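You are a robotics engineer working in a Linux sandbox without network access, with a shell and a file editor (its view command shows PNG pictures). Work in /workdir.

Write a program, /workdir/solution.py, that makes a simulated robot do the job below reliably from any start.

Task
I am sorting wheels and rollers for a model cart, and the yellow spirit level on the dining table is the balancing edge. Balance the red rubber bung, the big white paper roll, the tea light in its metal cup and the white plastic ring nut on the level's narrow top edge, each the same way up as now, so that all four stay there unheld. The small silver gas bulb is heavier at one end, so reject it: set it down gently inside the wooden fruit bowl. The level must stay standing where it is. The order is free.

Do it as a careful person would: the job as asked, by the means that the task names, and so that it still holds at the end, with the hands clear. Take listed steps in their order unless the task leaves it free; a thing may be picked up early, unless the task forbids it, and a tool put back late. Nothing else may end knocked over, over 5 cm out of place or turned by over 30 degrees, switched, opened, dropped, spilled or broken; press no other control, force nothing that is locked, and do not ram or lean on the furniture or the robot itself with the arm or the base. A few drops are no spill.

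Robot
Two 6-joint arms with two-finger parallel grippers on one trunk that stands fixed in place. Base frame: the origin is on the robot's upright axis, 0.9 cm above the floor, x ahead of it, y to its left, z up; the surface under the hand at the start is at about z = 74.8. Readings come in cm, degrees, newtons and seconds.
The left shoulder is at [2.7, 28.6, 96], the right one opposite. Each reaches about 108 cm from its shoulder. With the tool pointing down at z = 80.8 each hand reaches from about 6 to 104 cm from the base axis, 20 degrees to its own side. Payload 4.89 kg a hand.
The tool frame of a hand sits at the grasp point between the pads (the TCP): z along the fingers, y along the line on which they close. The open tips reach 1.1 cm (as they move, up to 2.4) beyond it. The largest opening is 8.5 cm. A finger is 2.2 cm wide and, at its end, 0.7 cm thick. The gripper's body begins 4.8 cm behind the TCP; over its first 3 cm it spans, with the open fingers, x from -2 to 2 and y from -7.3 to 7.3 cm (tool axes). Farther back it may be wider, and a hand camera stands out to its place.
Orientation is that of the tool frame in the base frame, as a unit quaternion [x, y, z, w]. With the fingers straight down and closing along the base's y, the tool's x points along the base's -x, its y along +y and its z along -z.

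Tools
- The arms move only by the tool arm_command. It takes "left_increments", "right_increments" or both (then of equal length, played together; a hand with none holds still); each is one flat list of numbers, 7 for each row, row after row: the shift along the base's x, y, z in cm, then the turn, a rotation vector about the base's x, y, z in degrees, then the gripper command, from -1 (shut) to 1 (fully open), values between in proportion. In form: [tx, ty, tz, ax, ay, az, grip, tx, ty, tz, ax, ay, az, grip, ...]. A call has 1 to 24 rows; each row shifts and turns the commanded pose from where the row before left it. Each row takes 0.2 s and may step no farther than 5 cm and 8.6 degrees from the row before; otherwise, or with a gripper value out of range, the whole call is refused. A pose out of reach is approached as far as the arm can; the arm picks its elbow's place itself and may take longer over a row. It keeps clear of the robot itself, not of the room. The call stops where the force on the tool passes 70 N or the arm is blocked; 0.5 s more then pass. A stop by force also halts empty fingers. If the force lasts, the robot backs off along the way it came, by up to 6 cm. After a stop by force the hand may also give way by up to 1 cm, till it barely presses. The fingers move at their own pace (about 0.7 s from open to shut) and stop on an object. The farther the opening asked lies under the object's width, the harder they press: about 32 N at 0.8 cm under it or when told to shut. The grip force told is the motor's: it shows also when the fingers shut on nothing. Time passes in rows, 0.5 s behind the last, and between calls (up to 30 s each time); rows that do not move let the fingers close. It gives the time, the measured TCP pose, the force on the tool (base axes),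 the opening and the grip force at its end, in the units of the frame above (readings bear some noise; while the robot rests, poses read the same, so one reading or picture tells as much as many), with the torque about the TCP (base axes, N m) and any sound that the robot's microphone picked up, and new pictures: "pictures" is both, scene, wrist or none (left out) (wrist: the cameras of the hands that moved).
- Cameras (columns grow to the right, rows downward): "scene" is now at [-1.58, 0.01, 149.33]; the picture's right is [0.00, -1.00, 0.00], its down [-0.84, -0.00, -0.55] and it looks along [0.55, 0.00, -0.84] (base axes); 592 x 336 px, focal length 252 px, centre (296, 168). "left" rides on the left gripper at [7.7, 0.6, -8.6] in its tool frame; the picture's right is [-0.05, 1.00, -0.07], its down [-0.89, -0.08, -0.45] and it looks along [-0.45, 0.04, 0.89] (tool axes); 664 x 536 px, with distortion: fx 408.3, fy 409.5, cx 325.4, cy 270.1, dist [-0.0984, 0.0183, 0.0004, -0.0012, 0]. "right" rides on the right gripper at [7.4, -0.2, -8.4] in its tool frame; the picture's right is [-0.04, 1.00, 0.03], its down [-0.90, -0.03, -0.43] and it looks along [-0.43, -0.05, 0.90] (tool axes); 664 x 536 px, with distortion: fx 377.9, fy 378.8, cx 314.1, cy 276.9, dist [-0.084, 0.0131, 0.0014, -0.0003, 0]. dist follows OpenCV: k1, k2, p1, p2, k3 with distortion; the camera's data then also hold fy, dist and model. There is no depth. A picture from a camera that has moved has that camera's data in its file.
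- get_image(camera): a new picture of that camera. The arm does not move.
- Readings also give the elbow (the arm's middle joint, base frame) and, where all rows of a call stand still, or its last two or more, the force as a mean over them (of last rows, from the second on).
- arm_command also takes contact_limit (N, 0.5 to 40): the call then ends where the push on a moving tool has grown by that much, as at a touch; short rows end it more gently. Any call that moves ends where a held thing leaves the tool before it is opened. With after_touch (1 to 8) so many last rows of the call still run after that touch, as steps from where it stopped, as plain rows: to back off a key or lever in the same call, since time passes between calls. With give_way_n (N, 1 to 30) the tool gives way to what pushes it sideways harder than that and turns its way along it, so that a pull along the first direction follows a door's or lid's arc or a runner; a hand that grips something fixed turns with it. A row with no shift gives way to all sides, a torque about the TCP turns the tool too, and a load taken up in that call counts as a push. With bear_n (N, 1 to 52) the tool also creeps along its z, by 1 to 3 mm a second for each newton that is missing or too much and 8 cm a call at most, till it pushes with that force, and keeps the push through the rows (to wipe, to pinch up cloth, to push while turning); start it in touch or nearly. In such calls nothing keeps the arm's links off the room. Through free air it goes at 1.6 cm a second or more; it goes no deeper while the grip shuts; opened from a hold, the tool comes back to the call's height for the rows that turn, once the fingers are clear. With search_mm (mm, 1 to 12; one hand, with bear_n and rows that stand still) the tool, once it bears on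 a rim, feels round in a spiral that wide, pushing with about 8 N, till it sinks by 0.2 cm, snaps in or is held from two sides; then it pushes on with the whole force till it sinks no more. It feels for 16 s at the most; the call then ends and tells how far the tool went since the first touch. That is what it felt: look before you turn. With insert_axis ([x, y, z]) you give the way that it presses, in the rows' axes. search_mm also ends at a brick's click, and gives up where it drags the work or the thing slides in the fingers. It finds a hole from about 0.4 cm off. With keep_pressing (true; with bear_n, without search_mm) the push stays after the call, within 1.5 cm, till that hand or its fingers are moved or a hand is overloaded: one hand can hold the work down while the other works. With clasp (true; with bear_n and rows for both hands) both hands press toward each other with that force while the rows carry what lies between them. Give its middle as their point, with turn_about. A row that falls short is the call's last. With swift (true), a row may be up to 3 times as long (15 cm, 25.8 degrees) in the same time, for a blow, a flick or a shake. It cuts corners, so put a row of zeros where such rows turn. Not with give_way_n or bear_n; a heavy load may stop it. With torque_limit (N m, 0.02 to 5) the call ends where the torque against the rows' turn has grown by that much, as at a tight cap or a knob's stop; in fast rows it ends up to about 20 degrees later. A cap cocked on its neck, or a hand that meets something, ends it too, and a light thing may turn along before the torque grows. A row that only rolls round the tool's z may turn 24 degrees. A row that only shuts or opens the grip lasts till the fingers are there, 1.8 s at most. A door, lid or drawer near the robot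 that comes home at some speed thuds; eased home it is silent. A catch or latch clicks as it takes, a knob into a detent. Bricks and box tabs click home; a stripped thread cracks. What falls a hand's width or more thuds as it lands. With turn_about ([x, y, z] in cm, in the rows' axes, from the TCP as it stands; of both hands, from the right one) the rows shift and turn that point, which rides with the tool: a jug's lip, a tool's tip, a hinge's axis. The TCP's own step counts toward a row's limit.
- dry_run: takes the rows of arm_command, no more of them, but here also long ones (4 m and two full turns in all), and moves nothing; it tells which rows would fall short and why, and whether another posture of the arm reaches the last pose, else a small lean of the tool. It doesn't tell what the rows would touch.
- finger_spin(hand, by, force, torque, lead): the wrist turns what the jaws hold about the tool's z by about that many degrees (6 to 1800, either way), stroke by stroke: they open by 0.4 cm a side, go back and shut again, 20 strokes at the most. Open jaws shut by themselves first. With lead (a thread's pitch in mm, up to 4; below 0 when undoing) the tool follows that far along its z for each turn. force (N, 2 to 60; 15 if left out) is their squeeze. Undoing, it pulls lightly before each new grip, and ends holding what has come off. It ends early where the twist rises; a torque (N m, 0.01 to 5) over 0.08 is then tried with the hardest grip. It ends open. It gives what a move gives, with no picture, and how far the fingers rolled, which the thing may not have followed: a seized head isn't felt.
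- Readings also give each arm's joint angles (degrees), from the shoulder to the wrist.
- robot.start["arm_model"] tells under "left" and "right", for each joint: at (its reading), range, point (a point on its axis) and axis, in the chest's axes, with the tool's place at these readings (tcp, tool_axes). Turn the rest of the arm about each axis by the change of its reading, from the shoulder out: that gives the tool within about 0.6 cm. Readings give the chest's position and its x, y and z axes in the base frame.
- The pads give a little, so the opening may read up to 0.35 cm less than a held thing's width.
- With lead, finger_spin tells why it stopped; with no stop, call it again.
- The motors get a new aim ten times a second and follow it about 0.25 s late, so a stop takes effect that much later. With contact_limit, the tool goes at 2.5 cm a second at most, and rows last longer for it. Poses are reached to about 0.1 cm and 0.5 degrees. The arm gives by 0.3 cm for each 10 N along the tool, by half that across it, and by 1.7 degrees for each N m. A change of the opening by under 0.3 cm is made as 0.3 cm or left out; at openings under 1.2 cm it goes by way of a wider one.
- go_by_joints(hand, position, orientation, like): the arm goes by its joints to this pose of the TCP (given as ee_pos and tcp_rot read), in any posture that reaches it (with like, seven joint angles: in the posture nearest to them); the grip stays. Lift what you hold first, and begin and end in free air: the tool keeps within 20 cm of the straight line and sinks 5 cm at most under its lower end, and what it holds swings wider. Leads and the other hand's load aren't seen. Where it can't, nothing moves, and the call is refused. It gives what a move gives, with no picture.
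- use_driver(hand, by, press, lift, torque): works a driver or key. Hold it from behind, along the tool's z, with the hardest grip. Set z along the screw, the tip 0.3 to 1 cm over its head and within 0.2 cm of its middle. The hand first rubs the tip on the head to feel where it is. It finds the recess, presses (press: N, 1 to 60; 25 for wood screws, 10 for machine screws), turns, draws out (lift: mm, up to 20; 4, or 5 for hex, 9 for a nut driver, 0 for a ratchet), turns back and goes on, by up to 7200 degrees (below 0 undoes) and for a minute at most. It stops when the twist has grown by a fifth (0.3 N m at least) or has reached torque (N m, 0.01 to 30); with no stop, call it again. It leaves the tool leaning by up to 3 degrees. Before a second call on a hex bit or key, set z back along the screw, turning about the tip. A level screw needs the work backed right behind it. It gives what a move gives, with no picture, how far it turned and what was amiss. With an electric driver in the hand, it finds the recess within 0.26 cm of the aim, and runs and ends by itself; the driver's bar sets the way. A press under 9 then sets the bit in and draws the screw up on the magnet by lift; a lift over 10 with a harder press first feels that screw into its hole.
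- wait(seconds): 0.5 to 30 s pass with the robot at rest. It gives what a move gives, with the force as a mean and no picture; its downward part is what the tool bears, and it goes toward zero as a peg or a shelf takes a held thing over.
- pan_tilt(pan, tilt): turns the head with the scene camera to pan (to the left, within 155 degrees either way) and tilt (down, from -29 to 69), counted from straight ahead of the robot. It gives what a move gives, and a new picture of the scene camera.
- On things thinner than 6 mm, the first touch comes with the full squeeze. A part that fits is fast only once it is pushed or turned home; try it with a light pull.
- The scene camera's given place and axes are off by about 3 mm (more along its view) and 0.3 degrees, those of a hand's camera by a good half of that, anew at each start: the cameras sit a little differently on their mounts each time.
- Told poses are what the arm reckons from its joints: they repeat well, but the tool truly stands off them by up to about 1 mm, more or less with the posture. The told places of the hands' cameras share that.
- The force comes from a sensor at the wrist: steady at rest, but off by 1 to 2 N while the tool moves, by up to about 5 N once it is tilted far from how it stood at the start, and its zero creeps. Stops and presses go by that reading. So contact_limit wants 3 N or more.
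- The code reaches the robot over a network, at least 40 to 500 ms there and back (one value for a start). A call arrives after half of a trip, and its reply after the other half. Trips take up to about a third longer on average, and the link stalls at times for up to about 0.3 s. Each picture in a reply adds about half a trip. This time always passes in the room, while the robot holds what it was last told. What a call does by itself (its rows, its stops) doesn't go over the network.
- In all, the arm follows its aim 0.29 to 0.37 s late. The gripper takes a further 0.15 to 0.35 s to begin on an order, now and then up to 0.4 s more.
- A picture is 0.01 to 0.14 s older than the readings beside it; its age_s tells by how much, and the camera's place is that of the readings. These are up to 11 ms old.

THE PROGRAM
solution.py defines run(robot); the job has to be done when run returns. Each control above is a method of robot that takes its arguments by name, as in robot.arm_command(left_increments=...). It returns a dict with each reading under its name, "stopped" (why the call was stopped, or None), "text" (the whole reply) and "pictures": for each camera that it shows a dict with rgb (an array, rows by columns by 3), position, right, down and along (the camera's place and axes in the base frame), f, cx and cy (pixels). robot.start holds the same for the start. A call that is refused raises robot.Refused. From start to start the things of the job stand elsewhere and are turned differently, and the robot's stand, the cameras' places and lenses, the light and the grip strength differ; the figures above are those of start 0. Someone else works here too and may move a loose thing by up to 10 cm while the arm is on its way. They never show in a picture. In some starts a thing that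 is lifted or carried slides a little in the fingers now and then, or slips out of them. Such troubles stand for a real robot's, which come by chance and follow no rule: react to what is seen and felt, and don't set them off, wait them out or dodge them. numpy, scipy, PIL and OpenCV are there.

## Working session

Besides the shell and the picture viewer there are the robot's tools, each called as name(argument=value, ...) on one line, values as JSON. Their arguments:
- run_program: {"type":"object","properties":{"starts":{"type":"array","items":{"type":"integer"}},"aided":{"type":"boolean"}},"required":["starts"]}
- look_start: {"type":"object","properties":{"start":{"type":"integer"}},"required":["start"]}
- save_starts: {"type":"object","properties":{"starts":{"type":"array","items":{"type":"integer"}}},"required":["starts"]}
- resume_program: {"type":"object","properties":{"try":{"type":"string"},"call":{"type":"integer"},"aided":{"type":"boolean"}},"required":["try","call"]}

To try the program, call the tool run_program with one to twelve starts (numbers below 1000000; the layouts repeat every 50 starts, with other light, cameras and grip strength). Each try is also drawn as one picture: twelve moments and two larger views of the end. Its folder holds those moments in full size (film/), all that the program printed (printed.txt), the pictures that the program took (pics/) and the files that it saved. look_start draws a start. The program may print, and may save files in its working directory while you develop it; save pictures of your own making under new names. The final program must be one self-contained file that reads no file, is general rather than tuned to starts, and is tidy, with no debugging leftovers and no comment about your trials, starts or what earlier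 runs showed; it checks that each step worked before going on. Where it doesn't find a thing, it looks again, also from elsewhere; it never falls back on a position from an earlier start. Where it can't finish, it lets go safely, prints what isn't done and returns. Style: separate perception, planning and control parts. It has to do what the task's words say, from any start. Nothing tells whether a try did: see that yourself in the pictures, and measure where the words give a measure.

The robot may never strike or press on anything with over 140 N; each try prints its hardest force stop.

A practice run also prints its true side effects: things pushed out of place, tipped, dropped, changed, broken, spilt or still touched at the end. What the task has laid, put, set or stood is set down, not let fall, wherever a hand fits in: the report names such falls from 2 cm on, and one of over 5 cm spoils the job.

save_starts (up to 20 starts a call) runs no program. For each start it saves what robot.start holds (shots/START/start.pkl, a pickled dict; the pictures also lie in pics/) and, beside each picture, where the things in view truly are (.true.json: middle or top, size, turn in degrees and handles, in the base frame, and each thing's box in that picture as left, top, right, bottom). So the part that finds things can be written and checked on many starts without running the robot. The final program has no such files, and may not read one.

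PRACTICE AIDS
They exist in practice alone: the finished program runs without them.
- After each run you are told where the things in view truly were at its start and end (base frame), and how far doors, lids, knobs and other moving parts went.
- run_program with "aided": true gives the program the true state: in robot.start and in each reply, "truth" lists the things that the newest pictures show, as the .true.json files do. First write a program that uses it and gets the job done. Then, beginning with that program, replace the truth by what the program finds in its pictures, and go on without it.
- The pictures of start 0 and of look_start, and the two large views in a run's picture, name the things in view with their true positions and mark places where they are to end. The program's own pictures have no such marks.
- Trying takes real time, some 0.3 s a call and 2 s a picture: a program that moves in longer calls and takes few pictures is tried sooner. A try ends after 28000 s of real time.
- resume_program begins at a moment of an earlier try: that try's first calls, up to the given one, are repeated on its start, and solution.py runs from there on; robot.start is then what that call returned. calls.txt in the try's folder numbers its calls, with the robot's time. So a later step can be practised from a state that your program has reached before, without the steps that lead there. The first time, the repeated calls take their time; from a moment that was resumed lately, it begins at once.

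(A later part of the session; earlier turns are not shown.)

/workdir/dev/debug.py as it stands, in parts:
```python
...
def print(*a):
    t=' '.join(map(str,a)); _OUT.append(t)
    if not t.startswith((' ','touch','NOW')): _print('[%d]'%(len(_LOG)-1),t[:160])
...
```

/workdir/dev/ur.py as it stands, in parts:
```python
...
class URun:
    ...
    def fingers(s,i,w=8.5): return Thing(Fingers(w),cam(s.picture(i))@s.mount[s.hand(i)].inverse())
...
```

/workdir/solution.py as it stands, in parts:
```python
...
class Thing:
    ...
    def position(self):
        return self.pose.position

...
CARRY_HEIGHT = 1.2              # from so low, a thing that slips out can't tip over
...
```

View /workdir/dev/m.png

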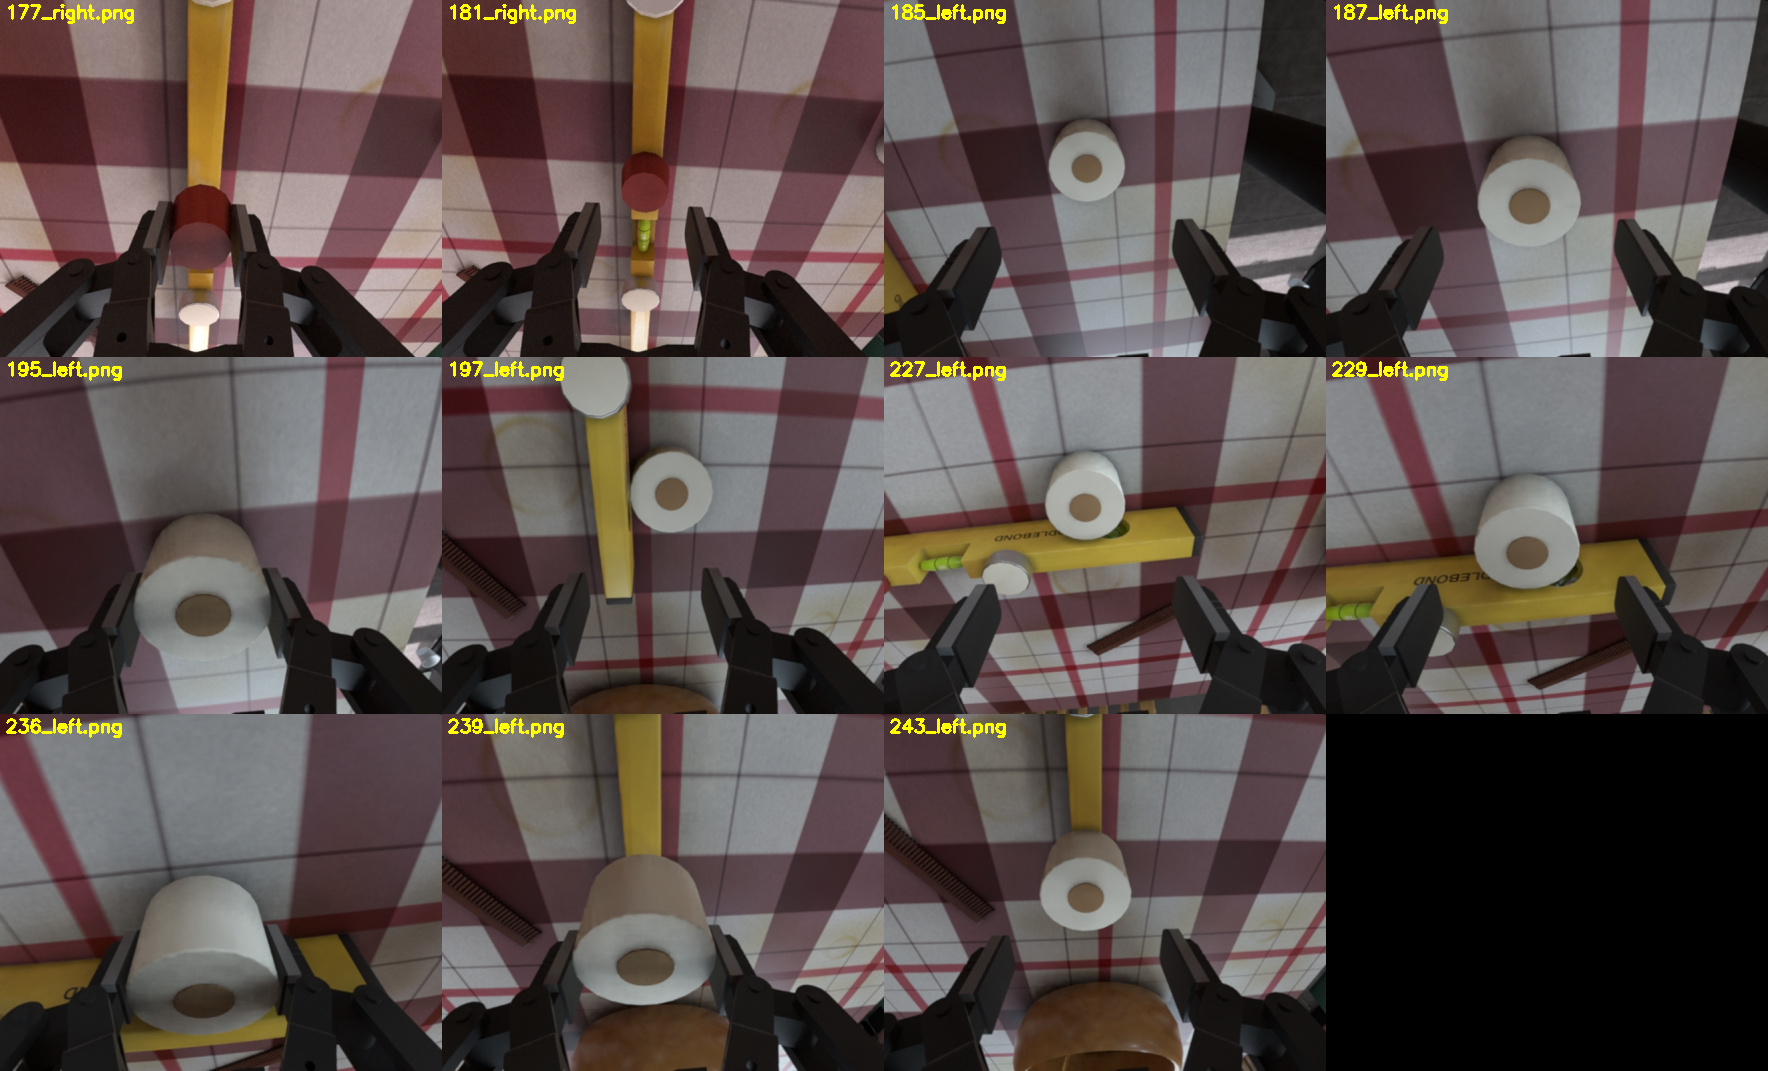

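View /workdir/dev/ends.png

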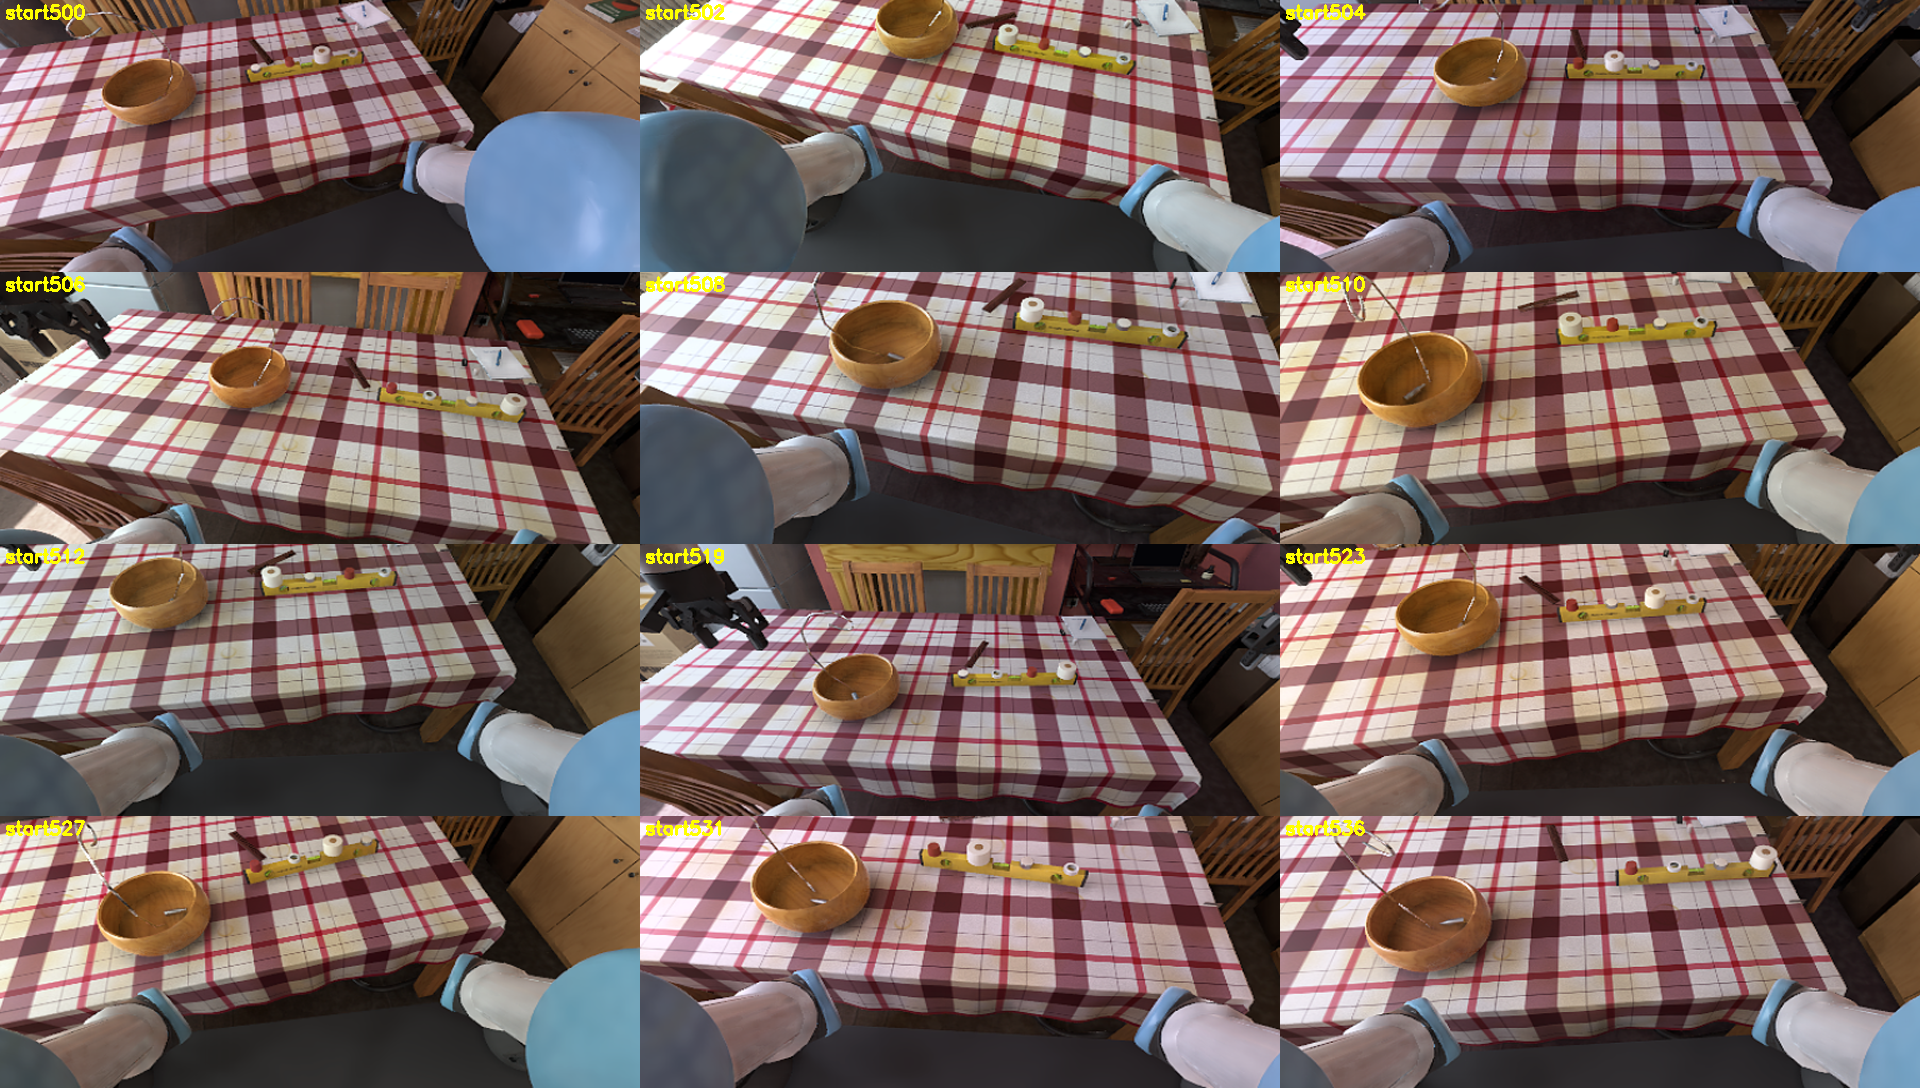

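```bash
cd /workdir; grep -H -v '^Done' runs/027_*/printed.txt runs/028_*/printed.txt | sed 's#runs/##; s#/printed.txt##'; echo; grep -l '^Done' runs/027_*/printed.txt runs/028_*/printed.txt | wc -l
for r in runs/027_* runs/028_*; do cmp -s solution.py $r/solution.py || echo differs $r; done
grep -n -E "open\(|imread|imwrite|pickle|np\.load|np\.save|truth|DEBUG|time\.sleep" solution.py; grep -n -E "^(import|from) |^CARRY_HEIGHT|CARRY_HEIGHT.*=" solution.py; python3 -m py_compile solution.py && echo compiles
cd dev; python3 - <<'E'
from ur import *
for name,a,b in (('027_start415','079','081'),('027_start449','075','078'),('028_start512','195','197')):
    r=URun(name); ix={f.split('/')[-1][:3]:i for i,f in enumerate(r.F)}
    print(name,'load height where the hand stopped ~',round(r.fingers(ix[b]).position[2]-r.fingers(ix[a]).position[2]+CARRY_HEIGHT,1))
E
```

```text
027_start415:Looking again: ring nut: stopped in row 19 (right hand): the held thing left the tool
027_start415:The ring nut fell on the way and may have turned over unseen.
027_start433:Looking again: tea light: it doesn't rest where and as it did
027_start439:Looking again: gas bulb: it doesn't rest where and as it did
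027_start439:Looking again: rubber bung: stopped in row 6 (left hand): the held thing left the tool
027_start448:Looking again: gas bulb: it doesn't rest where and as it did
027_start449:Looking again: ring nut: stopped in row 16 (right hand): the held thing left the tool
027_start449:Looking again: ring nut: something is in the fingers' way
027_start449:Looking again: tea light: it doesn't rest where and as it did
027_start449:Looking again: tea light: it doesn't rest where and as it did
027_start449:Looking again: rubber bung: stopped in row 3 (right hand): the held thing left the tool
027_start449:Looking again: ring nut: something is in the fingers' way
027_start449:Looking again: tea light: it doesn't rest where and as it did
027_start449:The ring nut fell on the way and may have turned over unseen.
028_start502:Looking again: paper roll: stopped in row 10 (right hand): the held thing left the tool
028_start510:Looking again: ring nut: stopped in row 4 (right hand): the held thing left the tool
028_start512:Looking again: gas bulb: it doesn't rest where and as it did
028_start512:Looking again: paper roll: stopped in row 20 (left hand): the held thing left the tool
028_start512:The paper roll fell on the way and may have turned over unseen.
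028_start519:Looking again: ring nut: stopped in row 2 (left hand): the held thing left the tool
028_start527:Looking again: tea light: it doesn't rest where and as it did

24
10:from contextlib import suppress
11:from copy import copy
12:from dataclasses import dataclass, replace
13:from functools import cache, cached_property
14:from itertools import compress, pairwise, product
16:import cv2
17:import numpy as np
18:from scipy import ndimage
19:from scipy.sparse.csgraph import dijkstra
20:from scipy.spatial import cKDTree
21:from scipy.spatial.transform import Rotation
841:CARRY_HEIGHT = 1.2              # from so low, a thing that slips out can't tip over
compiles
027_start415 load height where the hand stopped ~ 6.5
027_start449 load height where the hand stopped ~ 6.8
028_start512 load height where the hand stopped ~ 10.3
```

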